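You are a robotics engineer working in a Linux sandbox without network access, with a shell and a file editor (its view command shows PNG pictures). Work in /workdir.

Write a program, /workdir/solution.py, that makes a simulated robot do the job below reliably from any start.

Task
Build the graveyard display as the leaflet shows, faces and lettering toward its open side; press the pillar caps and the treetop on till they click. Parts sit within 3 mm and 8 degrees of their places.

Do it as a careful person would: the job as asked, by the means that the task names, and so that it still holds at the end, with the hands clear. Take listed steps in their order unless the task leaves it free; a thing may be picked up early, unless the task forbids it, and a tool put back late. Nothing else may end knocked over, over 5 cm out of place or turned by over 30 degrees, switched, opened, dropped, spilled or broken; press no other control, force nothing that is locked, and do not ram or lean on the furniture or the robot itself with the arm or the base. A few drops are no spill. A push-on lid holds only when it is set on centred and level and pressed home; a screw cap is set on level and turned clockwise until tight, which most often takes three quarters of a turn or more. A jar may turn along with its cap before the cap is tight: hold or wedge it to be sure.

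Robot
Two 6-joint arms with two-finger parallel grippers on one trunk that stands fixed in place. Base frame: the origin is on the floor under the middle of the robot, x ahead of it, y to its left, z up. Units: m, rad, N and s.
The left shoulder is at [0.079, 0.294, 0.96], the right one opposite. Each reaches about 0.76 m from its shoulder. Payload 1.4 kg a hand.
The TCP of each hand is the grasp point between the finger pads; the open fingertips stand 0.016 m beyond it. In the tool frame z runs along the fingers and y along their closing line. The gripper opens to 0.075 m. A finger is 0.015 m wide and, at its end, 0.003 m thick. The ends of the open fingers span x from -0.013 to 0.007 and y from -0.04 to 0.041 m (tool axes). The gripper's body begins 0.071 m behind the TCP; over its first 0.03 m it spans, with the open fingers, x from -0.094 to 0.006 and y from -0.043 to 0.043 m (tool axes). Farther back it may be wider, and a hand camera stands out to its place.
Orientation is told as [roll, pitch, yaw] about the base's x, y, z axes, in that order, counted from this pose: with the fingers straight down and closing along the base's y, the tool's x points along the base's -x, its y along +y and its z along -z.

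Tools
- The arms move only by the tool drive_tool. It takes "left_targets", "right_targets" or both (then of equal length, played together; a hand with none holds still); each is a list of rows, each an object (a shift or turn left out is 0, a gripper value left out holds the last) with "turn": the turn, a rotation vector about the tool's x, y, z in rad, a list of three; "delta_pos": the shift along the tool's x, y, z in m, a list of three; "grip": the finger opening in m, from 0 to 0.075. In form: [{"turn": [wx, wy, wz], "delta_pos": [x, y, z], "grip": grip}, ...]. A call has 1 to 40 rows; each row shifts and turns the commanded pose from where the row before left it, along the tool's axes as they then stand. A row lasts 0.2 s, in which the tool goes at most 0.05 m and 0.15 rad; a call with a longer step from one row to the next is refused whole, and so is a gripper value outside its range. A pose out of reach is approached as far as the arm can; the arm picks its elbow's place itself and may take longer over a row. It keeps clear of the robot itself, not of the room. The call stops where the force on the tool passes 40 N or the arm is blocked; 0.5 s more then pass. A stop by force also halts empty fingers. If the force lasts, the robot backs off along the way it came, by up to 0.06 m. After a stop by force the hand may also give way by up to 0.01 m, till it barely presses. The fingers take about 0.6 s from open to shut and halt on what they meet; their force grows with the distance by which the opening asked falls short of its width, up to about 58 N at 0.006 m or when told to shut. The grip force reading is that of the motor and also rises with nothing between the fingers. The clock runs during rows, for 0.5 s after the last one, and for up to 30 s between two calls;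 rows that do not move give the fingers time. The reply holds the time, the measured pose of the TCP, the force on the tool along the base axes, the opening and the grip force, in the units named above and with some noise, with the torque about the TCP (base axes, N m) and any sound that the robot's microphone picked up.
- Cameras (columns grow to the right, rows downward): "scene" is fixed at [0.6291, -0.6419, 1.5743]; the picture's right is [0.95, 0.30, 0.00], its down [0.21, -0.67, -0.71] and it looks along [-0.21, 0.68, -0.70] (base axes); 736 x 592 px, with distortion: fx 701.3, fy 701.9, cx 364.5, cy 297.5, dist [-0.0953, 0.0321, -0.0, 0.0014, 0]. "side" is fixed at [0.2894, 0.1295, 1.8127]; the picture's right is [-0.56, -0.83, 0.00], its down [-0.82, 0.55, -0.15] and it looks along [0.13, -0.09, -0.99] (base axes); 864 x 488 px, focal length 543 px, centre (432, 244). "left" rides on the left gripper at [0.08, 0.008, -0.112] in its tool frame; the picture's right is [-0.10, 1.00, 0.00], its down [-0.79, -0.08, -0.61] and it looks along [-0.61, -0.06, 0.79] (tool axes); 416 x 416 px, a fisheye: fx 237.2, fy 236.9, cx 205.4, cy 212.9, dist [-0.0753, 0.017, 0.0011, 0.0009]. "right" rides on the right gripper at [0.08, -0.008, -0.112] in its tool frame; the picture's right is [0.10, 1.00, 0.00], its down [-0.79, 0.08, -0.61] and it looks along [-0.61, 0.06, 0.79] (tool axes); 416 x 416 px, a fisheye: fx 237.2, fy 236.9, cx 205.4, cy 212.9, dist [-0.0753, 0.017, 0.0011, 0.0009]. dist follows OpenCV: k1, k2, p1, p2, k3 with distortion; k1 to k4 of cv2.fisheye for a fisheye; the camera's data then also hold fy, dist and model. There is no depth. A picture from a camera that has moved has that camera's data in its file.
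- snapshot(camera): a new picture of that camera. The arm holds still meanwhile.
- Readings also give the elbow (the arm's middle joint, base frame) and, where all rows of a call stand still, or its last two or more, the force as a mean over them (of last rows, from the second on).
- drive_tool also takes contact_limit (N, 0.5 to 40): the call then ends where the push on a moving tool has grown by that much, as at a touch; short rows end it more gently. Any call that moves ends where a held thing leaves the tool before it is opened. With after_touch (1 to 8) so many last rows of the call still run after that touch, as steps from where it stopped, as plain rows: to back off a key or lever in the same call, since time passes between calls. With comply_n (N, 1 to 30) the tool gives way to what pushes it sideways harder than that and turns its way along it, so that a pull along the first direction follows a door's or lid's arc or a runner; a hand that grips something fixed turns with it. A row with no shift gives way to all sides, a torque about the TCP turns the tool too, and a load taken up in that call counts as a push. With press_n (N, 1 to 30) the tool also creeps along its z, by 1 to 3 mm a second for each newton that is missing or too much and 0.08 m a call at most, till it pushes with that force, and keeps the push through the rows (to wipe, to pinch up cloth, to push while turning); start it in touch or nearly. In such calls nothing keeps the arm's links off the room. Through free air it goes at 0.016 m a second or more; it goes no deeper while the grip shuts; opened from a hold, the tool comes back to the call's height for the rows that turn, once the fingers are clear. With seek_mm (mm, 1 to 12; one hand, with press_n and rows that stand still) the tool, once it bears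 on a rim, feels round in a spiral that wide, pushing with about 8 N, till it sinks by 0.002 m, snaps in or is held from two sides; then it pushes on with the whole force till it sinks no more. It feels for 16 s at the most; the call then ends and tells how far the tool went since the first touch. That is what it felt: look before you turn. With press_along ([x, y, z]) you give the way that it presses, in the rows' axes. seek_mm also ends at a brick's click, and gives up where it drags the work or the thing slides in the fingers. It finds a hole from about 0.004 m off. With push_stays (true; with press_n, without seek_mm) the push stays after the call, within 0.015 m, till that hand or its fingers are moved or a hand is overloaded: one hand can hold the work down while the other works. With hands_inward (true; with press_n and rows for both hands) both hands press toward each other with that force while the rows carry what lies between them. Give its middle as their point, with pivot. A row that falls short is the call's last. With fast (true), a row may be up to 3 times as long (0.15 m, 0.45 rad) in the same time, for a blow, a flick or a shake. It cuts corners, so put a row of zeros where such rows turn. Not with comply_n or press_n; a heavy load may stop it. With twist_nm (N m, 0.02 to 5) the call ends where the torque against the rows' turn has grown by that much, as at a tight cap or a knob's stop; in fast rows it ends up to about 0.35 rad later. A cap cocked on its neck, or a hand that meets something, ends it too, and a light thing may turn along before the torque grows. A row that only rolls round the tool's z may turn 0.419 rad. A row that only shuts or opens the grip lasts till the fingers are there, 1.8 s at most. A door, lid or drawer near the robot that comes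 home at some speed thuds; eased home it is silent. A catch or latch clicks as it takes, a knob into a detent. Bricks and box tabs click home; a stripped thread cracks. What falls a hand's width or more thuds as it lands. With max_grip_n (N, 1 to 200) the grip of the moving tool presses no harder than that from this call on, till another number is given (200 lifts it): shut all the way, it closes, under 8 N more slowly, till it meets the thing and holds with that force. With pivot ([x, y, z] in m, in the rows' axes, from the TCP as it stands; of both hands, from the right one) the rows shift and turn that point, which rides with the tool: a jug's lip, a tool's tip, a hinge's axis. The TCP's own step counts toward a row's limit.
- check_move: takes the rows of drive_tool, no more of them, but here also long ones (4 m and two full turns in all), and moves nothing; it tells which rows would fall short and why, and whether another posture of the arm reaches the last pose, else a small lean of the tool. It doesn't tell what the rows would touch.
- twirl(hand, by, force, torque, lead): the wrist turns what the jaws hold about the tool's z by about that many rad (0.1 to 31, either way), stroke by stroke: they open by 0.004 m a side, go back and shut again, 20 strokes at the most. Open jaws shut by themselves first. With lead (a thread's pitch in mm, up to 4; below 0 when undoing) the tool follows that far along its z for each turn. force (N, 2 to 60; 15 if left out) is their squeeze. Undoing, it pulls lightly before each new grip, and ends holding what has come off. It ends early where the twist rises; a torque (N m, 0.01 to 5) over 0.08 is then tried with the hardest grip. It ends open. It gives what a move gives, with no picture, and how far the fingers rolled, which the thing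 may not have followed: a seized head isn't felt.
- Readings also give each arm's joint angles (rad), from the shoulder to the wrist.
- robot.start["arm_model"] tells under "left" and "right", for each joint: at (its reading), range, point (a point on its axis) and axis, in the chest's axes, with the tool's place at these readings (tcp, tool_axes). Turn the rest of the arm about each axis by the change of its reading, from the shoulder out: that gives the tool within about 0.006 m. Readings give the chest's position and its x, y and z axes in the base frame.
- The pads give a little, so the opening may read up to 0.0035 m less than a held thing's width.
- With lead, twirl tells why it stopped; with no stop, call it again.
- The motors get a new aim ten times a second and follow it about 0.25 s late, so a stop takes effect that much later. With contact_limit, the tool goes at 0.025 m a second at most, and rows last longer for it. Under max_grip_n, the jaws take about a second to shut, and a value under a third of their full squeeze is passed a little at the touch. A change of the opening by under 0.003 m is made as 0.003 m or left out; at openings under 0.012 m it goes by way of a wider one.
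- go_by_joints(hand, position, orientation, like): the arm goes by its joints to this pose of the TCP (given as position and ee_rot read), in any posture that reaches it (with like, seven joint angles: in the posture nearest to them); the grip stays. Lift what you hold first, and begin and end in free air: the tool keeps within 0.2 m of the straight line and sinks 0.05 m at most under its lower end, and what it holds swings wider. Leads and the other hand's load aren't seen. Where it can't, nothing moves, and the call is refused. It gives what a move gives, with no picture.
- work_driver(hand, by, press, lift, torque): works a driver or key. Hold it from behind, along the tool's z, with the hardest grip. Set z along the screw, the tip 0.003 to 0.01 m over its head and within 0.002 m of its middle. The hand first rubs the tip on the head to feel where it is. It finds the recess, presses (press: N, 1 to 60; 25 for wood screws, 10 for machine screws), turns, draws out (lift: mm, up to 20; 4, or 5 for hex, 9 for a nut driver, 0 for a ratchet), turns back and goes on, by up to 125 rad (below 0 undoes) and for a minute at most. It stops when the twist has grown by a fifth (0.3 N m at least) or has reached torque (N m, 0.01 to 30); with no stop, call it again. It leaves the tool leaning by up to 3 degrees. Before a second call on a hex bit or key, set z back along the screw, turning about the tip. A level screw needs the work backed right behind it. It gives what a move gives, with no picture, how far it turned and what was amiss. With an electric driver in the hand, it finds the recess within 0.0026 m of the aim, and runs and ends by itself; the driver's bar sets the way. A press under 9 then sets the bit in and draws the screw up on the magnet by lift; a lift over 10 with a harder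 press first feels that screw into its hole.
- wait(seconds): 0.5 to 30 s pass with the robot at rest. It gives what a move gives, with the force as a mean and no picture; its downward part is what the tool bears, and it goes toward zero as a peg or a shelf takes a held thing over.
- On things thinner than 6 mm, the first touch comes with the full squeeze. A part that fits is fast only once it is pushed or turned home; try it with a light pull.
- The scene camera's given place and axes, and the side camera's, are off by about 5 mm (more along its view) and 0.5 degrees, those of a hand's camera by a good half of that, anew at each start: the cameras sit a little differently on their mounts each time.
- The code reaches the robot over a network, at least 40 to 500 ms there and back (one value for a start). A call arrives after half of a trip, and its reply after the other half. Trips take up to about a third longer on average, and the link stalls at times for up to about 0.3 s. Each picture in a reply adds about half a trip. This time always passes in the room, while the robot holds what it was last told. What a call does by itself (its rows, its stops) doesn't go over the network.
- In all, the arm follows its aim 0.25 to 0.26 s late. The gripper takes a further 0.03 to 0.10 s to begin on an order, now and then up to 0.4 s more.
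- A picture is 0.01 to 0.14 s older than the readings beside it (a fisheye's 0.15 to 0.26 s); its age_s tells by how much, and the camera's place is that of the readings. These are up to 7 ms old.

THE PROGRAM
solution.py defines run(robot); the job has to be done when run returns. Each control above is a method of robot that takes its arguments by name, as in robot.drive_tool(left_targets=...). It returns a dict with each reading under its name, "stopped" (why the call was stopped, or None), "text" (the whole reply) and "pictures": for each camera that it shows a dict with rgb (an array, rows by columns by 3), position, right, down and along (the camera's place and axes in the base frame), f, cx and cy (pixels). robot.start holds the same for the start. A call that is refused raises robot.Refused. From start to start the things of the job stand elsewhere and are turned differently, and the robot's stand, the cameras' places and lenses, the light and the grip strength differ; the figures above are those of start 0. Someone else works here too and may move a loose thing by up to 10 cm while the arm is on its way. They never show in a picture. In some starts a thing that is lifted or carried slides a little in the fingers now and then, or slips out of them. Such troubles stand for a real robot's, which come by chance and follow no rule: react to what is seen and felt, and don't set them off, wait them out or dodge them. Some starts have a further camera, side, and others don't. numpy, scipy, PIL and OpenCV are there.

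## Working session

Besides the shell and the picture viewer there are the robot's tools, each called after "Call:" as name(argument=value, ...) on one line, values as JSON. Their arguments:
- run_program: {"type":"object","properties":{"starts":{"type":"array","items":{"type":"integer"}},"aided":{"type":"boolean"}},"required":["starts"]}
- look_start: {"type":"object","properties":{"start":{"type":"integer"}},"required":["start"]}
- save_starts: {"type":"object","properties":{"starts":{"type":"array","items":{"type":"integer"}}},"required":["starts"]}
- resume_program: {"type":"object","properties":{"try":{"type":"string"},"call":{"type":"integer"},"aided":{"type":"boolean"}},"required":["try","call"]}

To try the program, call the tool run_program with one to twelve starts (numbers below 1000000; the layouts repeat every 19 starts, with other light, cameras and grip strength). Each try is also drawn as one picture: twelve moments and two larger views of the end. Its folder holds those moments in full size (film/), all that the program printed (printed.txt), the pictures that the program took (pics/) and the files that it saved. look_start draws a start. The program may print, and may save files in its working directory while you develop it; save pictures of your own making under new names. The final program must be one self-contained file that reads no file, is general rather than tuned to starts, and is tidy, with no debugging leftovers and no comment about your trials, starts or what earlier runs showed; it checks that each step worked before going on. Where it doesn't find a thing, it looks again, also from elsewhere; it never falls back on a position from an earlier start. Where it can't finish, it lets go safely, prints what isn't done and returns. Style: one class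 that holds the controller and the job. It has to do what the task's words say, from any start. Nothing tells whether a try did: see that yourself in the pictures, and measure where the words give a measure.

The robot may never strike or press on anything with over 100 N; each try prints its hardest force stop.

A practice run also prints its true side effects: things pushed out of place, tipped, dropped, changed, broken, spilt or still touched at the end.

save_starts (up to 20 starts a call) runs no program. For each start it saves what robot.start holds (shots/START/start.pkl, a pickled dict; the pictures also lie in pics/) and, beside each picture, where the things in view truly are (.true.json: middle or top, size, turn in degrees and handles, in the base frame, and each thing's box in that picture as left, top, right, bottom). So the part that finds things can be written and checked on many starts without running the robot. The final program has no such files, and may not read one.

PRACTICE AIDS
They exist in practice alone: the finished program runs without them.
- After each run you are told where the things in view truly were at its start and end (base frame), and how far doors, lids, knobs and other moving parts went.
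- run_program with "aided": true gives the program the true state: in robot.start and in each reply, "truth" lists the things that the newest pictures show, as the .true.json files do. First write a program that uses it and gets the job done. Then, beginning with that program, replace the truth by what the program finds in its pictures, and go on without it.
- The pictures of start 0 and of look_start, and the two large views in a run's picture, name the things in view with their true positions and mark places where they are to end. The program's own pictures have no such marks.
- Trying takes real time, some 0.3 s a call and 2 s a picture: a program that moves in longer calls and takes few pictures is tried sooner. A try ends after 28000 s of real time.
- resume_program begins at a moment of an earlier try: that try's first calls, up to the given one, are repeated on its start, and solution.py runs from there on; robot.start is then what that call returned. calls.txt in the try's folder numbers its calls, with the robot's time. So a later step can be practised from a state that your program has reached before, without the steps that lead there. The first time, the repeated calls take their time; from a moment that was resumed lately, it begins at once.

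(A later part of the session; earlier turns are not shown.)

```bash
cd /workdir && python tools/pic.py 100_start408 406 408 417 419 full; sed -n 54,192p src/h_handle.py
```

```text
246 246
    def check_room(self, arm, tools, gap, without):
        """Make sure that the arm can take one of these poses as things are known to stand now. Tells the first that it can."""
        postures, strain = self.strain(arm, np.array(tools))
        fitting = np.isfinite(strain) & (self.room_for(arm, postures, gap, self.obstacles(without)) >= -1.5 * MM)
        if not fitting.any():
            raise RuntimeError("there is no room for the hand")
        return int(fitting.argmax())

    def widest(self, thing, move):
        """The widest useful opening with which the fingers get to a thing."""
        postures = self.strain(move.arm, self.stance(thing) @ move.grasp @ np.array([pose(-Z * back) for back in (0, 0.015, 0.03)]))[0]
        obstacles = self.obstacles([thing])
        room = self.room_for(move.arm, postures, move.opening, obstacles).min()
        for extra in (10 * MM, 6 * MM, 3 * MM):
            if self.room_for(move.arm, postures, move.opening + extra, obstacles).min() > min(room - 0.2 * MM, (OPENING + extra) / 2):
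                return min(move.opening + extra, WIDE)
        return move.opening

    def approach(self, arm, tool):
        """Bring the tool to a pose along its fingers, anew if it lands beside it. Tells whether it got there."""
        trim, back = np.zeros(3), -STAND_OFF * tool[:3, 2]
        for allowed in (2 * MM, 2.5 * MM, 3.2 * MM, 4.5 * MM):
            self.land(arm, shifted(tool, -trim), apply(tool, FINGERTIPS), back)
            error = (self.where(arm) - tool)[:3, 3]
            self.note("landed", difference(self.where(arm), tool), arm)
            if norm(error) < allowed:
                return True
            if norm(error) > 7 * MM:
                break
            trim += 0.4 * error
        self.glide(arm, shifted(tool, back), 4)
        return False

    def reach(self, thing, move):
        """Bring the fingers to a thing, after a last look at it."""
        arm, gap = move.arm, move.opening and self.widest(thing, move)
        self.park(self.other(arm))
        self.travel(arm, self.stance(thing) @ move.grasp @ pose(-Z * STAND_OFF), gap or None, 3)
        if not gap:
            self.set_grip(arm, 0, max_grip_n=200)
            if arm.gap > 1.5 * MM:
                self.set_grip(arm, 30 * MM)
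                raise RuntimeError("the fingers have shut on something")
        view = self.snapshot(arm)
        if thing is self.plinth or thing.parent is self.plinth:
            self.need_plinth(view)
        if thing is not self.plinth:
            self.loosen(thing, (0.5, 0.5, 0, 2 * (thing.parent is self.rack), 0, 1))
            self.find_again(view, thing, (6, 6, 2, 3, 3, 10))
        self.notice_gaps(view)
        tool = self.stance(thing) @ move.grasp
        self.check_room(arm, [tool], gap, [thing, None if gap else self.seated.get("trunk")])
        if not self.approach(arm, tool):
            self.shake(thing)
            raise RuntimeError(f"the fingers do not get to the {thing.kind.name}")

    def shake(self, thing):
        """Allow that the fingers have pushed a thing aside or askew."""
        self.loosen(thing, (3, 3, 0, 0, 0, 3) if thing is self.plinth else (3, 3, 0.5, 5, 5, 6))
        thing.sized = False

    def pinch(self, thing, move):
        arm = move.arm
        self.reach(thing, move)
        if thing.kind.name != "fence":
            self.set_grip(arm, 0, max_grip_n=12 if move.leaning else 200)
        elif move.leaning and abs(move.grasp[1, 2]) > np.sin(SLOT_LEAN):
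            self.pinch_softly(arm, move.opening)
        else:
            if move.width > 10 * MM:
                self.glide(arm, self.where(arm) @ pose(Z * 3 * MM), 2, 1, free=False)
            self.set_grip(arm, 0, max_grip_n=200)
        self.note("grip", arm, move)
        excess = (12 if move.leaning and thing.kind.name != "trunk" else 4) * MM
        if arm.squeeze < 3 or not max(move.width - 4.5 * MM, 1.2 * MM) < arm.gap < move.width + excess:
            self.release(arm, move.opening)
            self.shake(thing)
            raise RuntimeError(f"the fingers did not get the {thing.kind.name}")

    def pinch_softly(self, arm, opening):
        """Shut the fingers on a slanting panel just so far that they will still hold it once it lies flat between them."""
        for _ in range(4):
            self.set_grip(arm, SOFT_PINCH, max_grip_n=200)
            self.note("soft", arm.gap * 1e3, arm.squeeze)
            if arm.squeeze < HARD_SQUEEZE:
                return
            self.set_grip(arm, opening)
        self.set_grip(arm, 0)

    def take(self, thing, move):
        """Pinch a thing as the move says and lift it. A slanting pinch stays light until the thing is out of its slot."""
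        arm = move.arm
        self.pinch(thing, move)
        start, across = self.where(arm), (self.stance(thing) @ move.held)[:3, 1]
        self.unseat(thing)
        self.attach(thing, arm)
        held = thing.place @ move.held
        middle = apply(held, move.spot)
        thing.place = shifted(turned_about(thing.place, middle, least_turn(held[:3, 1], Y)), -Y * middle[1])
        settled = thing.slot.start + np.array([1, 3, 5])
        self.covariance[settled] = self.covariance[:, settled] = 0
        arm.held, arm.pinch, thing.setbacks = thing, middle * [1, 0, 1], 0
        self.loosen(thing, (1.5, 0.25, 2.5, 0.7, 4, 0.7) if move.leaning else (0.3, 0.25, 0.3, 0.7, 1, 0.7), arm.pinch)
        if move.leaning and thing.kind.name == "fence":
            self.draw_out(arm, start, across * (across @ start[:3, 2]), move.width)
        elif move.leaning:
            self.glide(arm, shifted(start, Z * 16 * MM), 5, 1, free=False)
            self.draw_out(arm, start, np.zeros(3), move.width)
            if thing.kind.name not in FLAT_SIDED or arm.gap > move.width:
                self.loosen(thing, (0, 0, 0, 5, 0, 5), arm.pinch)
        self.glide(arm, shifted(start, Z * move.lift), 5, 3)
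        self.track_held(self.snapshot(arm))

    def draw_out(self, arm, start, slant, width):
        """Pull ever harder on a thing that a slanting pinch may jam in its slot, until it is free. Then hold it fast.

        Part way out, the pull is eased and the hand lets the thing lean into line with the fingers, so that it does not spring."""
        aim, force, level = start, 2.5, 0
        for _ in range(32):
            risen = (self.where(arm) - start)[2, 3]
            if risen > (13 if arm.gap < width + 0.5 * MM else 28) * MM or force > 12:
                break
            if risen > level + 4.5 * MM and arm.gap > width:
                aim, force, level = shifted(start, -0.035 * slant * (1 - 0.14 / max(norm(slant), 0.14))), 2, risen
            self.press(arm, self.readings_for(arm, shifted(aim, Z * risen)), force * (Z + 0.5 * slant * (force > 2)),
                       apply(self.where(arm), arm.pinch))
            self.note("pull", force, arm.gap * 1e3, arm.squeeze, difference(self.where(arm), start) / UNITS)
            force += 0.7
        self.send(arm, [arm.command] * 5, grip=0, max_grip_n=200)

    def release(self, arm, gap):
        """Let go and draw the hand back along its fingers."""
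        if arm.held:
            self.attach(arm.held, None)
            arm.held = None
        if gap:
            self.set_grip(arm, gap)
        self.glide(arm, self.where(arm) @ pose(-Z * STAND_OFF), 4, 3)
```

View /workdir/tmp/a.png

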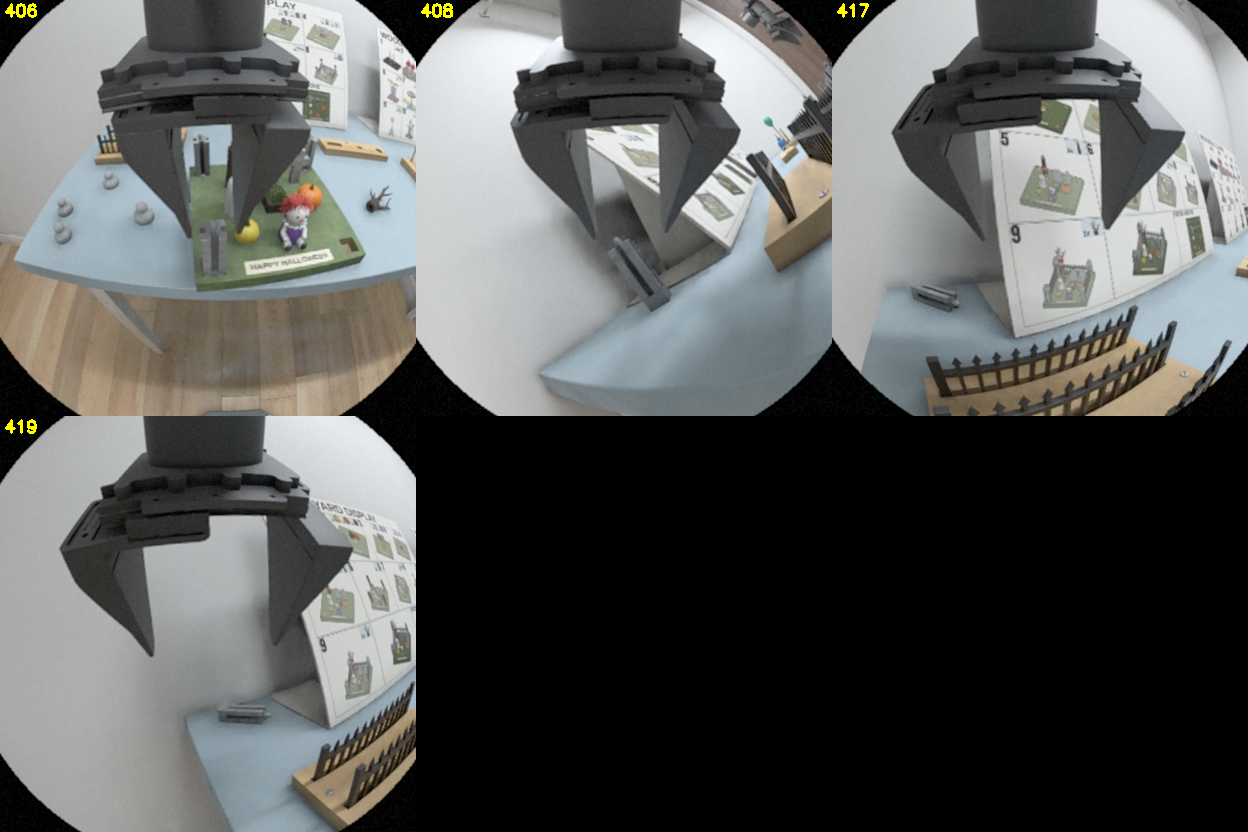

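```bash
cd /workdir && grep -n "def land" -A34 src/e_core.py; grep -n "def glide" -A22 src/e_core.py; ls runs | awk -F_start '{ if ($2 % 19 == 9) print $0 }' | tail -20
```

```text
254:    def land(self, arm, tool, point, lift, rest=1):
255-        """Come down on a pose from a little off it, turning about a point on the way.
256-
257-        Every joint then moves enough, to the very end, for its friction to act alike each time."""
258-        goal = solve_arm(arm.side, inverse(arm.root.place) @ tool)[0]
259-        axes = joint_axes(arm.side, arm.root.place @ arm_frames(arm.side, goal))[3:]
260-        ways = np.array([[shifted(turned_about(tool, point, share * 1.8 * DEG * np.dot(signs, axes)), share * lift)
261-                          for signs in product((-1, 1), repeat=3)] for share in (1, 1 / 3)])
262-        postures, strain = self.strain(arm, ways)
263-        late = 3 * (postures[1] - goal)
264-        moving = np.minimum(np.minimum(np.abs(late), (postures[0] - goal) * np.sign(late)) / JOINT_LAG, 3)
265-        if self.where(arm)[2, 3] < tool[2, 3] + 3 * MM:
266-            self.glide(arm, shifted(self.where(arm), 0.7 * lift), 2, free=False)
267-        self.glide(arm, ways[0, np.argmax(moving.min(1) + moving[:, 1:4].min(1) - 0.3 * np.minimum(strain[0], 50))], 3, free=False)
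268-        self.glide(arm, tool, 8, rest, free=False)
269-
270-    def press(self, arm, angles, force, point):
271-        """Command what makes the joints' springs push with this force at a point of the tool."""
272-        frames = arm.root.place @ arm_frames(arm.side, self.posture(arm))
273-        torques = (lever(point - frames[6, :3, 3]) @ arm_jacobian(arm.side, frames))[:3].T @ force
274-        goal = angles + torques / JOINT_STIFFNESS
275-        return self.send(arm, self.paced(arm, np.linspace(arm.command, goal, 4)[1:]) + [goal] * 2)
276-
277-    def set_grip(self, arm, gap, **options):
278-        return self.send(arm, [arm.command], grip=gap, **options)
279-
280-    # ------------------------------------------------------------ seeing
281-
282-    def snapshot(self, arm):
283-        picture = self.robot.snapshot(camera=arm.name)["pictures"][arm.name]
284-        tool = inverse(arm_root(arm.side)) @ given_pose(picture) @ inverse(CAMERA_MOUNTS[arm.side])
285-        arm.angles, arm.bias = solve_arm(arm.side, tool)[0], arm.position - tool[:3, 3]
286-        view = self.blank_view(arm, self.where(arm.camera), arm.gap - 0.5 * MM * bool(arm.held))
287-        view.image = picture["rgb"].astype(np.float32)
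288-        if arm.table is None:
247:    def glide(self, arm, tool, rows=4, rest=0, **options):
248-        """Move the tool to a pose in a straight line, easing in."""
249-        start = self.where(arm)
250-        step = difference(tool, start)
251-        shares = np.sin(np.linspace(0, np.pi / 2, rows + 1)[1:])
252-        self.follow(arm, [self.readings_for(arm, nudged(start, k * step)) for k in shares], rest, **options)
253-
254-    def land(self, arm, tool, point, lift, rest=1):
255-        """Come down on a pose from a little off it, turning about a point on the way.
256-
257-        Every joint then moves enough, to the very end, for its friction to act alike each time."""
258-        goal = solve_arm(arm.side, inverse(arm.root.place) @ tool)[0]
259-        axes = joint_axes(arm.side, arm.root.place @ arm_frames(arm.side, goal))[3:]
260-        ways = np.array([[shifted(turned_about(tool, point, share * 1.8 * DEG * np.dot(signs, axes)), share * lift)
261-                          for signs in product((-1, 1), repeat=3)] for share in (1, 1 / 3)])
262-        postures, strain = self.strain(arm, ways)
263-        late = 3 * (postures[1] - goal)
264-        moving = np.minimum(np.minimum(np.abs(late), (postures[0] - goal) * np.sign(late)) / JOINT_LAG, 3)
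265-        if self.where(arm)[2, 3] < tool[2, 3] + 3 * MM:
266-            self.glide(arm, shifted(self.where(arm), 0.7 * lift), 2, free=False)
267-        self.glide(arm, ways[0, np.argmax(moving.min(1) + moving[:, 1:4].min(1) - 0.3 * np.minimum(strain[0], 50))], 3, free=False)
268-        self.glide(arm, tool, 8, rest, free=False)
269-
074_start370
075_start370
077_start370
078_start370
079_start370
080_start370
081_start370
082_start370
083_start370
084_start370
085_start370
086_start370
087_start1016
087_start1035
087_start1054
088_start1054
089_start1054
096_start389
099_start389
100_start408
```

```bash
cd /workdir && for r in 087_start1016 087_start1035 087_start1054; do echo == $r; grep -n "landed\|grip \|Setback" runs/$r/printed.txt | grep -B4 -A1 "grip .*pillar\|Setback" | cut -c1-170 | sed 's/  */ /g' | tail -24; done
```

```text
== 087_start1016
349:361 grip 17.3 of 18.0, 59.1 N
379:406 landed [3.9 0.1 -0.1 0.0 -0.5 -0.1] [-1.7 0.9 -0.4]
380:409 landed [-0.5 -0.4 0.5 0.2 -0.2 0.1] [-1.2 -0.4 0.3]
381:410 grip 17.3 of 18.0, 58.9 N
398:Setback: there is no room for the hand.
401:433 landed [0.1 -1.1 0.2 -0.2 -0.3 -0.1] [-2.0 0.8 0.4]
== 087_start1035
600:575 landed [-0.5 0.3 -0.9 -0.1 -0.3 0.0] [-1.1 -0.5 0.3]
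601:576 grip 21.4 of 23.4, 58.9 N
624:600 landed [-1.0 -0.5 -1.2 -0.1 0.2 -0.2] [-1.3 0.4 0.1]
625:601 grip 21.4 of 23.4, 58.8 N
632:Setback: the cap is not where it was.
650:631 landed [-1.1 -1.8 -2.2 -0.1 0.5 -0.2] [-1.2 -1.2 0.3]
== 087_start1054
742:Setback: the arm did not get through.
745:Setback: the arm did not get through.
748:Setback: the arm did not get through.
751:Setback: the arm did not get through.
754:Setback: the arm did not get through.
757:Setback: the arm did not get through.
760:Setback: the arm did not get through.
763:Setback: the arm did not get through.
766:Setback: the arm did not get through.
769:Setback: the arm did not get through.
772:Setback: the arm did not get through.
775:Setback: the arm did not get through.
778:Setback: the arm did not get through.
781:Setback: the arm did not get through.
784:Setback: the arm did not get through.
787:Setback: the arm did not get through.
790:Setback: the arm did not get through.
793:Setback: the arm did not get through.
796:Setback: the arm did not get through.
799:Setback: the arm did not get through.
802:Setback: the arm did not get through.
805:Setback: the arm did not get through.
808:Setback: the arm did not get through.
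892:743 landed [-1.3 2.1 -1.2 0.3 0.4 0.1] [0.5 0.2 0.1]
```

```bash
cd /workdir && for r in 087_start1016 087_start1035 087_start1054 086_start370 089_start1054; do echo == $r; grep -n "plan.*pillar\|PLAN.*pillar\|move.*pillar" runs/$r/printed.txt | sed 's/  */ /g' | cut -c1-170 | tail -5; done; sed -n 1,12p runs/087_start1016/printed.txt | cut -c1-150; sed -n 355,400p runs/087_start1016/printed.txt | sed 's/  */ /g' | cut -c1-170
```

```text
== 087_start1016
377:402 PLAN t868 cpu77 front left pillar [534.5 178.8] left cost 0.6 to front left pillar tilts 10 10 w18 z37 lean False
395:425 PLAN t903 cpu80 front right pillar [805.7 229.3] left cost 12.7 to [440.3 -237.8] tilts 70 70 w25 z54 lean True
399:429 PLAN t914 cpu82 front right pillar [804.5 226.9] left cost 9.7 to [450.5 -237.7] tilts 70 70 w25 z54 lean True
405:439 PLAN t931 cpu83 front right pillar [805.3 228.9] left cost 3.6 to [440.4 -237.7] tilts 69 65 w25 z53 lean False
413:453 PLAN t973 cpu87 front right pillar [438.2 -235.3] right cost 0.7 to front right pillar tilts 20 20 w18 z37 lean False
== 087_start1035
331:346 PLAN t821 cpu77 back left pillar [442.2 206.9] left cost 0.9 to back left pillar tilts 20 20 w18 z49 lean False
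348:366 PLAN t859 cpu78 back right pillar [491.0 223.1] left cost 2.6 to back right pillar tilts 40 40 w18 z49 lean False
365:387 PLAN t902 cpu81 front left pillar [534.3 180.4] left cost 0.6 to front left pillar tilts 10 10 w18 z37 lean False
384:411 PLAN t944 cpu85 front right pillar [803.8 232.2] left cost 9.3 to [441.2 -176.4] tilts 70 70 w25 z54 lean True
392:428 PLAN t987 cpu87 front right pillar [441.3 -176.8] right cost 0.6 to front right pillar tilts 10 10 w18 z37 lean False
== 087_start1054
399:403 PLAN t1044 cpu97 back left pillar [441.9 204.9] left cost 0.9 to back left pillar tilts 20 20 w18 z49 lean False
417:426 PLAN t1088 cpu99 back right pillar [490.2 221.4] left cost 2.8 to back right pillar tilts 40 40 w18 z49 lean False
439:458 PLAN t1153 cpu102 front left pillar [533.4 178.8] left cost 0.6 to front left pillar tilts 10 10 w18 z37 lean False
456:478 PLAN t1189 cpu105 front right pillar [803.9 231.0] left cost 8.7 to [440.3 -239.0] tilts 70 70 w25 z53 lean True
464:495 PLAN t1233 cpu109 front right pillar [441.4 -239.8] right cost 0.5 to front right pillar tilts 10 10 w18 z37 lean False
== 086_start370
== 089_start1054
4   plinth q0.20 s2.4 b0.79 
4   bench [645.0 184.0 740.0] -93.16 6642.35 26759.53
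4 FOUND fence [645.0 184.0 744.0] up [0.0 0.0 1.0] yaw -93 [130.7 455.4 371.0] 
4 FOUND fence [683.1 181.9 744.0] up [0.0 0.0 1.0] yaw -93 [47.6 294.2 207.6] 
4   rack q0.53 s1.6 b0.17 
4 FOUND trunk [623.2 -265.7 744.0] up [0.0 0.0 1.0] yaw -93 [55.4 100.7 85.6] 
4 FOUND cross [626.2 -211.5 744.0] up [0.0 0.0 1.0] yaw -93 [40.7 138.0 78.9] 
6   plinth q0.08 s2.7 b0.85 
6 FOUND fence [606.4 191.5 744.0] up [0.0 0.0 1.0] yaw -92 [1549.1 2057.5 1921.1] 
6   rack q0.21 s1.6 b0.24 
6   stand q0.13 s2.1 b0.46 
8   plinth q0.19 s2.7 b0.79 
368 pillar q0.15 s1.1 b1.00 held [32.1 0.2 47.5]
370 hover [0.7 0.8 0.7] aside [0.0 0.0] F 0.0
371 try [1.7 0.3 -1.0] aside [0.0 0.0] F -0.3
374 hover [-0.0 0.7 1.4] aside [-0.2 0.0] F 0.2
375 try [1.4 -0.8 -0.9] aside [-0.2 0.0] F -0.4
378 hover [-2.6 0.8 0.4] aside [-0.5 -0.2] F 0.7
381 hover [-0.7 0.4 -0.6] aside [-0.5 -0.2] F 0.3
382 try [3.5 -3.4 1.2] aside [-0.5 -0.2] F -1.0
385 hover [0.0 -1.1 -0.3] aside [-0.2 -0.5] F -0.1
386 try [2.9 -2.7 1.9] aside [-0.2 -0.5] F -0.7
389 hover [0.1 -0.4 7.2] aside [-0.8 -0.2] F 0.15
390 plinth q0.16 s2.1 b0.48 
390 pillar q0.14 s1.1 b1.00 held [32.0 0.2 47.3]
392 hover [-0.4 -0.5 1.0] aside [-0.5 -0.2] F 0.4
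393 try [1.1 -0.5 -2.5] aside [-0.5 -0.2] F -0.9
396 hover [-1.5 0.2 0.5] aside [-1.5 0.0] F 0.1
397 try [0.4 -0.5 -6.1] aside [-1.5 0.0] F 0.9
399 pillar q0.15 s0.9 b1.00 held [32.0 0.2 47.3]
399 down [0.6 -0.0 3.7] aside [-1.5 0.0] F 2.19
402 plinth q0.21 s2.0 b0.44 
402 pillar q0.10 s1.3 b0.80 
402 PLACED back right pillar [0.2 0.1 0.1 0.7 0.5 -0.0] True
402 PLAN t868 cpu77 front left pillar [534.5 178.8] left cost 0.6 to front left pillar tilts 10 10 w18 z37 lean False
404 pillar q0.08 s0.7 b0.61 
406 landed [3.9 0.1 -0.1 0.0 -0.5 -0.1] [-1.7 0.9 -0.4]
409 landed [-0.5 -0.4 0.5 0.2 -0.2 0.1] [-1.2 -0.4 0.3]
410 grip 17.3 of 18.0, 58.9 N
412 pillar q0.13 s1.8 b1.00 held [4.2 0.0 41.1]
414 plinth q0.19 s1.0 b0.44 
414 pillar q0.09 s0.3 b1.00 held [3.6 -0.0 40.9]
416 hover [-1.0 1.6 7.6] aside [0.0 0.0] F -0.34
417 plinth q0.19 s1.0 b0.48 
417 pillar q0.09 s0.6 b1.00 held [3.6 -0.0 40.8]
419 hover [-0.4 -0.8 -0.0] aside [0.0 0.0] F 0.1
420 try [-0.2 0.1 -6.5] aside [0.0 0.0] F 0.1
422 pillar q0.10 s0.7 b1.00 held [3.6 0.0 40.7]
422 down [-0.4 -0.4 0.1] aside [0.0 0.0] F 5.13
425 plinth q0.18 s1.3 b0.54 
425 pillar q0.10 s2.1 b0.46 
425 PLACED front left pillar [0.1 0.2 0.2 -0.1 0.3 0.1] True
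425 PLAN t903 cpu80 front right pillar [805.7 229.3] left cost 12.7 to [440.3 -237.8] tilts 70 70 w25 z54 lean True
427 pillar q0.11 s1.6 b0.39 
427 TROUBLE there is no room for the hand
Setback: there is no room for the hand.
429 PLAN t914 cpu82 front right pillar [804.5 226.9] left cost 9.7 to [450.5 -237.7] tilts 70 70 w25 z54 lean True
431 pillar q0.13 s3.1 b0.38 
```

```bash
cd /workdir && sed -n 1,150p src/g_plan.py
```

```text
    # ------------------------------------------------------------ planning

    def obstacles(self, without=()):
        """All that an arm must keep clear of, but for the table's top and the other arm.

        The more often the task in hand has failed, the closer the hand may come; it may even brush the kit's own parts."""
        leeway = min(self.busy.failures if self.busy else 0, 5) * 0.5 * MM
        out, margin = [make_obstacle(BEAM, np.eye(4), 0.01 - 4 * leeway)], max(5 * MM - 6 * leeway, -2 * leeway)
        if not self.rack.lost:
            out.append(make_obstacle(FURNITURE, self.where(self.rack), max(margin, 0)))
        return out + [make_obstacle(thing.kind.bulk, self.where(thing), margin if thing is self.leaflet else -leeway)
                      for thing in self.things if thing not in without and not thing.lost]

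    def other(self, arm):
        return self.arms[arm is self.arms[0]]

    def arm_obstacle(self, arm, posture, gap, margin):
        middles, radii = self.arm_balls(arm, posture[None], gap, False)
        corners = middles[:, 0].T[:, None] + radii[:, None, None] * np.vstack([np.eye(3), -np.eye(3)])
        return make_obstacle(model([solid(corners.reshape(-1, 3) / MM, "hand")]), np.eye(4), margin)

    @staticmethod
    def posture(arm):
        return arm.angles + flaw_table(arm.side, arm.angles, arm.way) @ arm.flaws

    @staticmethod
    def arm_balls(arm, postures, gap, fine, load=None):
        frames = arm.root.place @ arm_frames(arm.side, postures)
        groups = LINK_BALLS + [(6, hand_balls([arm.side], gap, fine))]
        if load is not None:
            groups.append((6, np.c_[load, np.zeros(len(load))]))
        return (np.concatenate([carried(frames[:, link], balls) for link, balls in groups], 2),
                np.concatenate([balls[:, 3] for _, balls in groups]).astype(np.float32))

    def room_for(self, arm, postures, gap, obstacles, fine=True, load=None, horizon=0.012):
        """The room that the arm has in each posture. The fingertips may come closer to the table than to things."""
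        middles, radii = self.arm_balls(arm, postures, gap, fine, load)
        heights = middles[2] - radii - TABLE
        over_table = np.where((radii > 0) | (not fine), heights, np.minimum(3 * heights + MM, heights + 6 * MM)).min(1)
        from_root = (np.hypot(*(middles[:2, :, 13:] - arm.root.place[:2, 3, None, None])) - radii[13:] - 0.085).min(1)
        return np.min([over_table, from_root, clearance(middles, radii + WRIST_SWAY * fine * (radii > 0.03), obstacles, horizon)], 0)

    @staticmethod
    def strain(arm, tools):
        """Postures for tool poses, and a cost that grows without bound toward the ends of the arm's range."""
        postures, spare = solve_arm(arm.side, inverse(arm.root.place) @ tools)
        margin = np.minimum(postures - JOINT_LOW - np.maximum(arm.flaws[6:12], 0),
                            JOINT_HIGH - postures + np.minimum(arm.flaws[6:12], 0)).min(-1)
        with np.errstate(divide="ignore"):
            slack = np.maximum(spare - 0.3 * MM, 0)
            return postures, 0.05 / np.maximum(margin - 0.03, 0) + 0.08 / np.sqrt(slack) + (7 * MM / (slack + MM)) ** 2

    def exposure(self, arm, postures):
        """By how much an arm's load, if it has one, is nearer to the table's edges in each posture than it should be."""
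        if not arm.held:
            return np.zeros(len(postures))
        tools = inverse(self.where(self.rack)) @ arm.root.place @ arm_frames(arm.side, postures)[:, 6]
        return np.maximum(SAFE_CORNER - tools[:, :2, 3], 0).max(1)

    def stance(self, thing):
        """The pose by which a thing is taken: a panel that leans in the rack counts as upright under its top."""
        place = self.where(thing)
        return turned_about(place, apply(place, Z * 0.039), least_turn(place[:3, 2], Z)) if thing.parent is self.rack else place

    def grasps_for(self, thing):
        grasps, arm = grasp_table(thing.kind), thing.parent
        return with_hold(grasps, inverse(thing.place), arm.gap + MM, arm.pinch) if arm in self.arms else grasps

    def odd_grasps(self, thing):
        """The usual pinches, and more that are made up from random attitudes in which the hand gets to the thing."""
        place, chance, count, kind, usual = self.stance(thing), self.chance, 20000, thing.kind, grasp_table(thing.kind)
        families = [([tool] * 2, width, spot) for tool, width, spot in zip(usual.tools[:, 0], usual.widths, usual.spots)]
        obstacles, tools = self.obstacles([thing]), np.tile(np.eye(4), (count, 1, 1))
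        pinches = list(product(kind.pinches, pad_spots(kind)[::2]))
        for arm, level in product(self.arms, (False, True)):
            outward = place[:3, 3] - arm.root.place[:3, 3]
            if level:
                angles = chance.normal((0, -1.28, 0), (0.2, 0.08, 0.15), (count, 3))
            else:
                angles = np.c_[chance.normal(size=count) * chance.choice([0.3, 1.3], count), -chance.uniform(-0.3, 1.5, count),
                               chance.uniform(-2, 2, count) * chance.choice([0.3, 1], count)]
            angles[:, 0] += np.arctan2(outward[1], outward[0])
            tools[:, :3, :3] = place[:3, :3].T @ Rotation.from_euler("ZYZ", angles).as_matrix() @ DOWNWARD
            for (middle, yaw, width), spot in product(kind.tips, [PAD_EDGE]) if level else pinches:
                middle, gaps = np.multiply(middle, MM), np.full(count, width * MM + OPENING)
                tools[:, :3, 3] = middle - tools[:, :3, :3] @ spot
                lines = settled_lines(kind, yaw, tools[:, :3, 1])
                postures, strain = self.strain(arm, place @ tools)
                kept = np.flatnonzero((np.sum(lines * tools[:, :3, 1], 1) > np.cos((14 if kind.rights >= 20 or level else 38) * DEG))
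                                      & ((tools[:, 2, 0] < -0.85) | (not level)) & (strain < 30)
                                      & (lowest_of_hand(place @ tools, gaps) > TABLE))[:700]
                if len(kept):
                    for k in kept[self.room_for(arm, postures[kept], gaps[0], obstacles, False) > MM][:400 // len(kind.pinches)]:
                        settled = turned_about(tools[k], middle, least_turn(tools[k, :3, 1], lines[k]))
                        families.append(([settled, tools[k].copy()], width * MM, spot))
        return make_grasps(kind, families)

    def make_station(self, grasps, place, care=1.0, extra=0.0, source=False, seat=None):
        """A pose at which a thing is taken up or put down, with hopeful costs of all grasps of both arms there."""
        tools = place @ grasps.tools
        slant = np.abs((place @ grasps.held)[..., 2, 1]) * ~(source & (grasps.widths[:, None] < 5 * MM))
        hopeful = (slant < (0.3 if seat and not source else 0.65)) & (tools[..., 2, 2] < -0.15) & (source | ~grasps.leaning)
        tools = tools[hopeful]
        shared = ((grasps.costs + extra + 12 * slant)[hopeful] + care * 2.5 * (1 + tools[:, 2, 2])
                  + np.where(lowest_of_hand(tools, grasps.openings[hopeful]) < TABLE, np.inf, 0))
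        if seat and not source:
            shared += 5 * (tools[:, 2] @ CAMERA_MOUNTS[1][:, 3] + seat.depth + 0.007 < TABLE + LOW_VIEW)
            for attitude in [attitude for name, attitude in self.balks if name == seat.name]:
                shared += 2 * (np.sum(tools[:, :3, :3] * attitude, (1, 2)) > 1 + 2 * np.cos(20 * DEG))
        if seat and seat.name == "treetop" and not source:
            shared += 5 * (np.linalg.norm(tools[:, :2] @ CAMERA_MOUNTS[1][:, 3] - place[:2, 3], axis=1) < 0.025)
        if seat and seat.kind.name == "cap" and not source:
            overhang = np.linalg.norm(tools[:, :2] @ (-0.044, 0, -0.24, 1) - place[:2, 3], axis=1)
            shared += np.where(overhang < 0.08, (overhang / 0.06) ** 4, np.inf)
        costs = np.full((2,) + hopeful.shape, np.inf, np.float32)
        for row, arm in zip(costs, self.arms):
            row[hopeful] = shared + care * self.strain(arm, tools)[1]
        return Record(place=place, costs=costs, checked=np.isinf(costs), best=costs.min(2), settles=None, seat=seat,
                      rise=max(STAND_OFF, seat.depth + HOVER) if seat else STAND_OFF)

    def source_station(self, thing, grasps):
        """The station at which a thing is now. After failures chance has a say in the grasp."""
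        seat = next((seat for seat in SEATS if seat.kind is thing.kind and self.occupant(seat) is thing), None)
        whims = self.chance.exponential(0.6 * thing.failures, (len(grasps.costs), 1))
        station = self.make_station(grasps, self.stance(thing), 0.5, whims, True, seat)
        for index, arm in enumerate(self.arms):
            if arm.held is thing:
                station.costs[:], station.checked[:] = np.inf, True
                station.costs[index, 0, 0] = 0
                station.best = station.costs.min(2)
        return station

    def check_station(self, station, grasps, index, beyond, obstacles):
        """Replace the most promising hopeful costs of one arm at a station by true ones."""
        arm = self.arms[index]
        promise = np.where(station.checked[index], np.inf, station.costs[index] + beyond[:, None]).ravel()
        chosen = np.argsort(promise)[:40]
        families, variants = np.unravel_index(chosen[np.isfinite(promise[chosen])], grasps.costs.shape)
        for opening in np.unique(grasps.openings[families, variants]):
            at = tuple(k[grasps.openings[families, variants] == opening] for k in (families, variants))
            ways = approaches(station.place @ grasps.tools[at], station.rise)
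            postures, strain = self.strain(arm, ways)
            room = self.room_for(arm, postures.reshape(-1, 6), opening, obstacles).reshape(len(ways), -1).min(0)
            with np.errstate(divide="ignore"):
                station.costs[index][at] += 3 * MM / np.maximum(room - 0.7 * MM, 0) - 0.26 + 0.2 * (strain.max(0) - strain[0])
            station.checked[index][at] = True
        station.best = station.costs.min(2)

    def free_spots(self, thing, obstacles):
        """Roomy spots on the table: one near each arm and one between them."""
```

```bash
cd /workdir && for a in "087_start1016 425 455" "087_start1035 411 430" "087_start1054 478 497"; do set -- $a; echo == $1; tools/lines.sh $1 $2 $3 150; done; grep -n "pillar" src/b_things.py | head; grep -n "tips" src/*.py | cut -c1-170
```

```text
== 087_start1016
425 plinth q0.18 s1.3 b0.54 
425 pillar q0.10 s2.1 b0.46 
425 PLACED front left pillar [0.1 0.2 0.2 -0.1 0.3 0.1] True
425 PLAN t903 cpu80 front right pillar [805.7 229.3] left cost 12.7 to [440.3 -237.8] tilts 70 70 w25 z54 lean True
427 pillar q0.11 s1.6 b0.39 
427 TROUBLE there is no room for the hand
429 PLAN t914 cpu82 front right pillar [804.5 226.9] left cost 9.7 to [450.5 -237.7] tilts 70 70 w25 z54 lean True
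431 pillar q0.13 s3.1 b0.38 
433 landed [0.1 -1.1 0.2 -0.2 -0.3 -0.1] [-2.0 0.8 0.4]
434 grip 24.6 of 25.0, 14.8 N
436 pull 2.50 24.60 15.20 [8.1 -0.0 26.8 -0.2 -3.5 -0.1]
439 pillar q0.17 s1.8 b1.00 held [47.4 -0.0 27.6]
439 PLAN t931 cpu83 front right pillar [805.3 228.9] left cost 3.6 to [440.4 -237.7] tilts 69 65 w25 z53 lean False
442 pillar q0.22 s0.6 b1.00 held [45.7 0.1 29.9]
446 pillar q0.17 s1.3 b0.51 
451 plinth q0.20 s1.8 b0.63 
451 stand q0.14 s0.7 b0.55 
453 plinth q0.19 s2.0 b0.66 
453 stand q0.11 s0.7 b0.45 
453 SIZED pillar 3 views 8 was 0 0@174 c1104 | 178@150 c2966?
453 PLAN t973 cpu87 front right pillar [438.2 -235.3] right cost 0.7 to front right pillar tilts 20 20 w18 z37 lean False
455 pillar q0.08 s0.4 b0.84 
== 087_start1035
411 plinth q0.23 s1.1 b0.54 
411 pillar q0.10 s0.7 b0.58 
411 PLACED front left pillar [-0.0 0.0 0.0 0.1 -0.1 0.8] True
411 PLAN t944 cpu85 front right pillar [803.8 232.2] left cost 9.3 to [441.2 -176.4] tilts 70 70 w25 z54 lean True
413 pillar q0.13 s1.6 b0.33 
415 landed [1.5 -0.3 0.9 0.0 -0.2 0.1] [-3.3 -0.4 0.5]
416 grip 24.6 of 25.0, 15.2 N
418 pull 2.50 24.60 15.30 [8.3 -0.1 34.7 -0.2 -3.4 -0.0]
421 pillar q0.13 s1.3 b1.00 held [55.3 -0.0 28.5]
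424 pillar q0.19 s0.6 b1.00 held [53.8 -2.2 30.3]
428 pillar q0.19 s1.0 b0.42 
428 PLAN t987 cpu87 front right pillar [441.3 -176.8] right cost 0.6 to front right pillar tilts 10 10 w18 z37 lean False
== 087_start1054
478 plinth q0.20 s0.9 b0.56 
478 pillar q0.09 s1.3 b0.48 
478 PLACED front left pillar [-0.1 0.1 0.1 -0.1 0.3 0.2] True
478 PLAN t1189 cpu105 front right pillar [803.9 231.0] left cost 8.7 to [440.3 -239.0] tilts 70 70 w25 z53 lean True
480 pillar q0.09 s2.5 b0.31 
482 landed [-0.7 0.9 1.6 -0.1 -0.1 0.1] [-3.1 -0.5 0.3]
483 grip 24.3 of 25.0, 15.3 N
485 pull 2.50 24.30 15.50 [4.5 0.2 21.7 -0.1 -2.5 -0.0]
488 pillar q0.11 s1.3 b1.00 held [54.3 -0.0 30.9]
491 pillar q0.24 s1.5 b1.00 held [52.9 -0.2 31.1]
495 pillar q0.15 s1.1 b0.48 
495 PLAN t1233 cpu109 front right pillar [441.4 -239.8] right cost 0.5 to front right pillar tilts 10 10 w18 z37 lean False
13:def pillar_shape():
200:    make_kind("pillar", pillar_shape(), 4, upright_pinches([24, 37, 49], 0, 18), [X], 8,
219:SEATS += [make_seat(corner + " pillar", "pillar", x, y, 4, 12) for corner, (x, y) in CORNERS.items()]
220:SEATS += [make_seat("back fence", "fence", 0, 68, 16, 45.5, 0, ("back left pillar", "back right pillar")),
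221:          make_seat("left fence", "fence", -68, 0, 16, 45.5, 90, ("front left pillar", "back left pillar")),
222:          make_seat("right fence", "fence", 68, 0, 16, 45.5, 90, ("front right pillar", "back right pillar"))]
223:SEATS += [make_seat(corner + " cap", "cap", x, y, 61.5, 7.2, 0, (corner + " pillar",)) for corner, (x, y) in CORNERS.items()]
src/b_things.py:157:def make_kind(name, shape, turns, pinches=(), rests=(), rights=0, bulk=None, rough=0.2, vivid=1.0, face=(), tips=()):
src/b_things.py:163:    tips: pinches at its very top, for the pads' lower edges when the arm is stretched out level."""
src/b_things.py:166:                  rough=rough * MM, vivid=vivid, face=face, tips=tips, rests=rests, usual=rests[name == "treetop"],
src/b_things.py:186:              + [((0, y, 41.5), 0, 28) for y in (0, -3, 3)], [Y], tips=[((0, 0, 53.5), 0, 12), ((0, 0, 53.5), 90, 8)]),
src/b_things.py:199:              tips=[((0, 0, 57.5), None, 12.3), ((0, 0, 65.7), None, 5.6)]),
src/b_things.py:201:              tips=[((0, 0, 53.5), 0, 18), ((0, 0, 53.5), 45, 25)]),
src/d_grasps.py:141:    """Holds for a fence that lies flat: across its height, with the lowest corner of the fingertips just over the ground."""
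src/g_plan.py:36:        """The room that the arm has in each posture. The fingertips may come closer to the table than to things."""
src/g_plan.py:84:            for (middle, yaw, width), spot in product(kind.tips, [PAD_EDGE]) if level else pinches:
src/g_plan.py:257:        """A move that slides a part nearer, or into the open, with the shut fingertips hooked behind one of its sides."""
```

```bash
cd /workdir && cat tmp/t500.py; cat tools/off.py; cat tools/res.sh; cat tmp/main.py | head -70
```

```text
exec(open('/workdir/tools/off.py').read())
os.chdir('/workdir/tmp/out')
RUN=sys.argv[1]; SRC=sys.argv[2]; N=int(sys.argv[3])
R=Replay(RUN); calls=sorted(R.files)
class Off(Dev):
    pics=False; k=0; quiet=True
    def park(s,arm): pass
    def travel(s,*a,**k): pass
    def next_shot(s):
        n=calls[s.k]; s.k+=1; R.at=n; name='left' if 'left' in R.files[n] else 'right'; arm=s.arms[name=='right']; p=R.snapshot(name)['pictures'][name]
        arm.position=(inverse(arm_root(arm.side)) @ given_pose(p) @ inverse(CAMERA_MOUNTS[arm.side]))[:3,3]; arm.gap=.075; arm.way=np.zeros(6); s.wander(arm,.3)
        s.robot.r=R; s.robot.n=n-1; return Dev.snapshot(s,arm)
    def snapshot(s,arm): return s.next_shot()
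    def views_of(s,points,need,arms,near=.22):
        while True: yield s.observe(s.next_shot())
    def note(s,what,*a):
        if what in('found','gap','sized'): Dev.note(s,what,*a)
s=restored(Off,NoRobot(),sorted(glob.glob(f'/workdir/runs/{SRC}/state_*.pkl'))[0])
s.survey()
print([ (t.kind.name,t.lost,t.sized) for t in s.parts if t.lost or not t.sized])
# offline: exec(open('tools/off.py').read()); s=load('034_start1')
import os,glob,sys
os.environ['OPENBLAS_NUM_THREADS']='1'
exec(compile(''.join(open(f).read() for f in sorted(glob.glob('/workdir/src/[a-y]_*.py'))+['/workdir/tools/dev.py']),'/workdir/tmp/all.py','exec'))
open('/workdir/tmp/all.py','w').write(''.join(open(f).read() for f in sorted(glob.glob('/workdir/src/[a-y]_*.py'))+['/workdir/tools/dev.py']))
class NoRobot:
    start={}
    class Refused(Exception): pass
def load(run,n=None):
    fs=sorted(glob.glob(f'/workdir/runs/{run}/state_*.pkl')); f=fs[-1] if n is None else [x for x in fs if int(x[-8:-4])<=n][-1]
    print(f); return restored(Dev,NoRobot(),f)
import json
class Replay:
    """Gives the recorded pictures of a run by call number."""
    start={}
    class Refused(Exception): pass
    def __init__(s,run):
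        d='/workdir/runs/'+run; snaps=[int(l.split()[0]) for l in open(d+'/calls.txt') if 'snapshot' in l]
        fs=[f for f in sorted(glob.glob(d+'/pics/*.png'),key=lambda f:int(f.split('/')[-1].split('_')[0]) if f.split('/')[-1][0].isdigit() else 0) if '/000_' not in f and '_end' not in f]
        s.files=dict(zip(snaps[-len(fs):],fs)); s.at=0
    def snapshot(s,camera):
        f=s.files[s.at]; p=json.load(open(f[:-4]+'.json')); p['rgb']=cv2.imread(f)[...,::-1]; s.last=p
        if 'centre' in p: p['cx'],p['cy']=p['centre']
        return {'pictures':{camera:p}}
def shot(s,R,arm,n):
    s.robot.r=R; R.at=n; s.robot.n=n-1; return s.snapshot(arm)
def shot2(s,R,n):
    R.at=n; name='left' if 'left' in R.files[n] else 'right'; arm=s.arms[name=='right']; p=R.snapshot(name)['pictures'][name]
    arm.position=(inverse(arm_root(arm.side)) @ given_pose(p) @ inverse(CAMERA_MOUNTS[arm.side]))[:3,3]; arm.gap=.075; arm.way=np.zeros(6); s.wander(arm,.3); return shot(s,R,arm,n)
def true_of(st,word):
    T=json.load(open(glob.glob(f'/workdir/shots/{st}/pics/*scene.true.json')[0])); T=T['things'] if isinstance(T,dict) else T
    return [t for t in T if word in t['name']]
#!/bin/bash
# res.sh RUN CALL [pics]
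cd /workdir; (printf "STATE='/workdir/runs/$1/state_%04d.pkl'; PICS=${3:-False}\n" $2; cat tmp/r.py) > tmp/r2.py; ls runs/$1/state_$(printf %04d $2).pkl && tools/mk.sh tmp/r2.py
def run(robot):
    import traceback
    s=begin(robot); s.pics=False
    try: s.build()
    except BaseException: print(traceback.format_exc(-3))
    s.say('END t',s.robot.t,'cpu %.0f'%time.process_time(),'real %.0f'%(time.time()-T0),'mem',resource.getrusage(0).ru_maxrss//1000)
    print('\n'*3000)
```

```bash
cd /workdir && sed -n 155,275p src/i_job.py; sed -n 425,470p src/h_handle.py; grep -n "^STAND_OFF\|^OPENING\|^PAD_EDGE\|^WIDE\|^FINGERTIPS" src/*.py; cat tmp/e60.py
```

```text
    def fill(self, seat, strays):
        """Make the next move toward filling a seat, if possible with a part that strays on the plinth."""
        things = [arm.held for arm in self.arms if arm.held] or strays or [
            thing for thing in self.parts if thing.kind is seat.kind and not thing.lost and thing not in self.seated.values()]
        if not things:
            raise RuntimeError(f"no {seat.kind.name} is to be found")
        if not things[0].faced and things[0].parent not in self.arms:
            self.busy = things[0]
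            self.inspect(things[0])
        if things[0].faced:
            spins = FACE_SPINS[::3] if seat.name == "treetop" else FACE_SPINS[:1]
            self.carry(things, self.seat_pose(seat) @ spins, seat)
        else:
            spots = self.free_spots(things[0], self.obstacles(things))
            self.carry(things, [pose((x, y, TABLE), rot_z(yaw * DEG)) for x, y in spots for yaw in (-110, -90, -70)])

    def step(self):
        """Do the next thing that the job needs. Tells whether there was any."""
        self.busy, self.reserved = None, []
        held = [arm.held for arm in self.arms if arm.held]
        if not self.surveyed:
            self.survey()
            return True
        if self.plinth.lost:
            self.search(self.plinth)
            return True
        self.take_stock()
        seat = next((seat for seat in SEATS if not self.done(seat)), None)
        stage = "whole" if seat is None else seat.kind.name if seat.kind.name in ("pillar", "cap") else None
        lost = [thing for thing in self.parts if thing.lost and thing.searches < (4 if seat and thing.kind is seat.kind else 2)]
        strays = [thing for thing in self.parts if not thing.lost and thing not in self.seated.values() and not held
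                  and np.all(np.abs(apply(self.relate(self.plinth, thing)[0], thing.shape.middle)[:2]) < 0.09)]
        unsized = [thing for thing in self.parts if not thing.lost and not thing.sized and thing.parent is None]
        patience = len(self.seated) + sum(thing.failures for thing in self.parts)
        better = seat and self.plinth.failures < 3 + patience and self.better_place()
        if better:
            swept = [apply(shifted(self.where(self.plinth), k * better[0]), self.plinth.shape.solids[0].corners) for k in (0, 1)]
            self.reserved = [make_obstacle(model([solid(np.vstack(swept) / MM, "grass")]), np.eye(4), 0.012)]
        if self.doubtful and self.seated:
            self.audit()
        elif held and (better or seat is None or held[0].kind is not seat.kind or held[0].setbacks > 1 and held[0].setbacks % 3 != 1):
            self.carry(held)
        elif unsized and not held:
            self.size_up(unsized[0])
        elif lost and not held:
            self.search(min(lost, key=lambda thing: thing.searches))
        elif stage and stage not in self.audited and not held:
            self.audit()
            if all(self.done(other) for other in SEATS[:SEATS.index(seat) if seat else None]):
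                self.audited.add(stage)
        elif seat is None:
            return False
        elif any(thing.kind is not seat.kind for thing in strays):
            self.carry([thing for thing in strays if thing.kind is not seat.kind][:1])
        elif better and better[1]:
            self.carry(better[1])
        elif better:
            self.drag(better[0])
        elif seat.name in self.seated:
            self.press_treetop(seat)
        else:
            self.fill(seat, strays)
        return True

    def blame(self, thing):
        """Count a failure against a thing. After every second one a loose part is looked for anew."""
        thing.failures += 1
        thing.setbacks += 1
        if thing.failures % 2 == 0 and thing in self.parts and thing.parent not in self.arms and thing not in self.seated.values():
            self.lose(thing)

    def build(self):
        """Work until the display stands, or until too much has gone wrong."""
        troubles, shaken = 0, False
        for _ in range(200):
            self.note("keep", "")
            try:
                if shaken:
                    shaken = False
                    for arm in self.arms:
                        self.retreat(arm)
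                if not self.step():
                    break
            except Exception as trouble:
                self.note("trouble", trouble)
                print(f"Setback: {trouble}.")
                troubles, shaken = troubles + 1, True
                if self.busy:
                    self.blame(self.busy)
                if troubles > 30:
                    break
        self.finish()

    def let_go(self, arm):
        """Lower what the hand holds until it touches, and release it."""
        if arm.held:
            lowest = apply(self.where(arm.held), arm.held.shape.corners)[:, 2].min()
            self.glide(arm, shifted(self.where(arm), Z * (TABLE - lowest)), 12, free=False, contact_limit=8)
            self.release(arm, arm.gap + OPENING)

    def finish(self):
        """Let go, draw both hands clear and say what is not done."""
        for action, arm in product((self.let_go, self.retreat, self.park), self.arms):
            try:
                action(arm)
            except Exception as trouble:
                print(f"Setback with the {arm.name} arm: {trouble}.")
        undone = [seat.name for seat in SEATS if not self.done(seat) or self.seated[seat.name].missed]
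        print("Not done: " + ", ".join(undone) + "." if undone else "The graveyard display is built.")
    def carry(self, things, goals=None, seat=None):
        """Make the next move toward bringing one of the things to a goal pose, or out of the way."""
        self.busy = things[0]
        move = self.plan(things, goals, seat)
        if not move and self.busy.failures and self.busy.parent not in self.arms:
            move = self.make_room(things, goals, seat)
        if not move and self.busy.parent in self.arms:
            move = self.any_way_down(self.busy)
        if not move:
            for thing in things:
                lying = lean_of(thing.place) > 45 * DEG
                hopeless = thing.failures > (1 if lying else 5) and not self.plan([thing])
                if thing.parent is None and (hopeless or lying and thing.kind.name == "fence"):
                    return self.rake(thing)
            raise RuntimeError(f"no way to move the {self.busy.kind.name}")
        thing = self.busy = move.thing
        self.note("plan", thing, seat.name if seat else "aside " + thing.kind.name, move)
        self.park(self.other(move.arm))
        if not move.arm.held:
            self.take(thing, move)
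            slip = difference(inverse(thing.place), move.held)
            if norm(slip[:3]) > 6 * MM or norm(slip[3:]) > 8 * DEG:
                return
        if move.seat:
            self.place(thing, move.seat, move)
        else:
            self.put_down(thing, move)

    def rake(self, thing):
        """Slide a part that the fingers cannot pinch where it is, and look for it anew."""
        self.busy, move = thing, self.raking(thing)
        if not move:
            raise RuntimeError(f"the {thing.kind.name} is out of reach")
        self.note("rake", move.arm.name, move.cost, move.shift * 1e3, apply(move.grasp, FINGERTIPS) * 1e3)
        self.reach(thing, move)
        arm, start = move.arm, shifted(self.where(thing) @ move.grasp, -Z * 8 * MM)
        self.glide(arm, start, 3, 1, free=False)
        self.note("raked", difference(self.where(arm), start) / UNITS, arm.force)
        self.glide(arm, shifted(start, move.shift), 10, 1, free=False)
        self.note("raked", difference(self.where(arm), start) / UNITS, arm.force)
        thing.place = shifted(thing.place, move.shift)
        self.glide(arm, shifted(self.where(arm), Z * 20 * MM - 0.1 * move.shift), 3)
        self.lose(thing)
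        self.retreat(arm)

    def press_treetop(self, seat):
src/d_grasps.py:77:PAD_EDGE = np.array([4.5, 0, 11]) * MM
src/d_grasps.py:78:OPENING = 9 * MM
src/d_grasps.py:79:WIDE = 75 * MM
src/d_grasps.py:80:STAND_OFF = 45 * MM
src/d_grasps.py:82:FINGERTIPS = np.array([0.75, 0, 15.5]) * MM
class Short(Dev):
    def note(s,what,*a):
        Dev.note(s,what,*a)
        if what=='keep' and s.robot.n>STOP: raise KeyboardInterrupt
STOP=330
def run(robot):
    import traceback
    pickle.dump({c: robot.start['pictures'][c] for c in ('left', 'right')}, open('lenses.pkl', 'wb'))
    s=Short(robot); s.pics=False
    try: s.build()
    except BaseException: print(traceback.format_exc(-3))
    s.say('END t',s.robot.t,'cpu %.0f'%time.process_time(),'real %.0f'%(time.time()-T0))
    print('\n'*3000)
```

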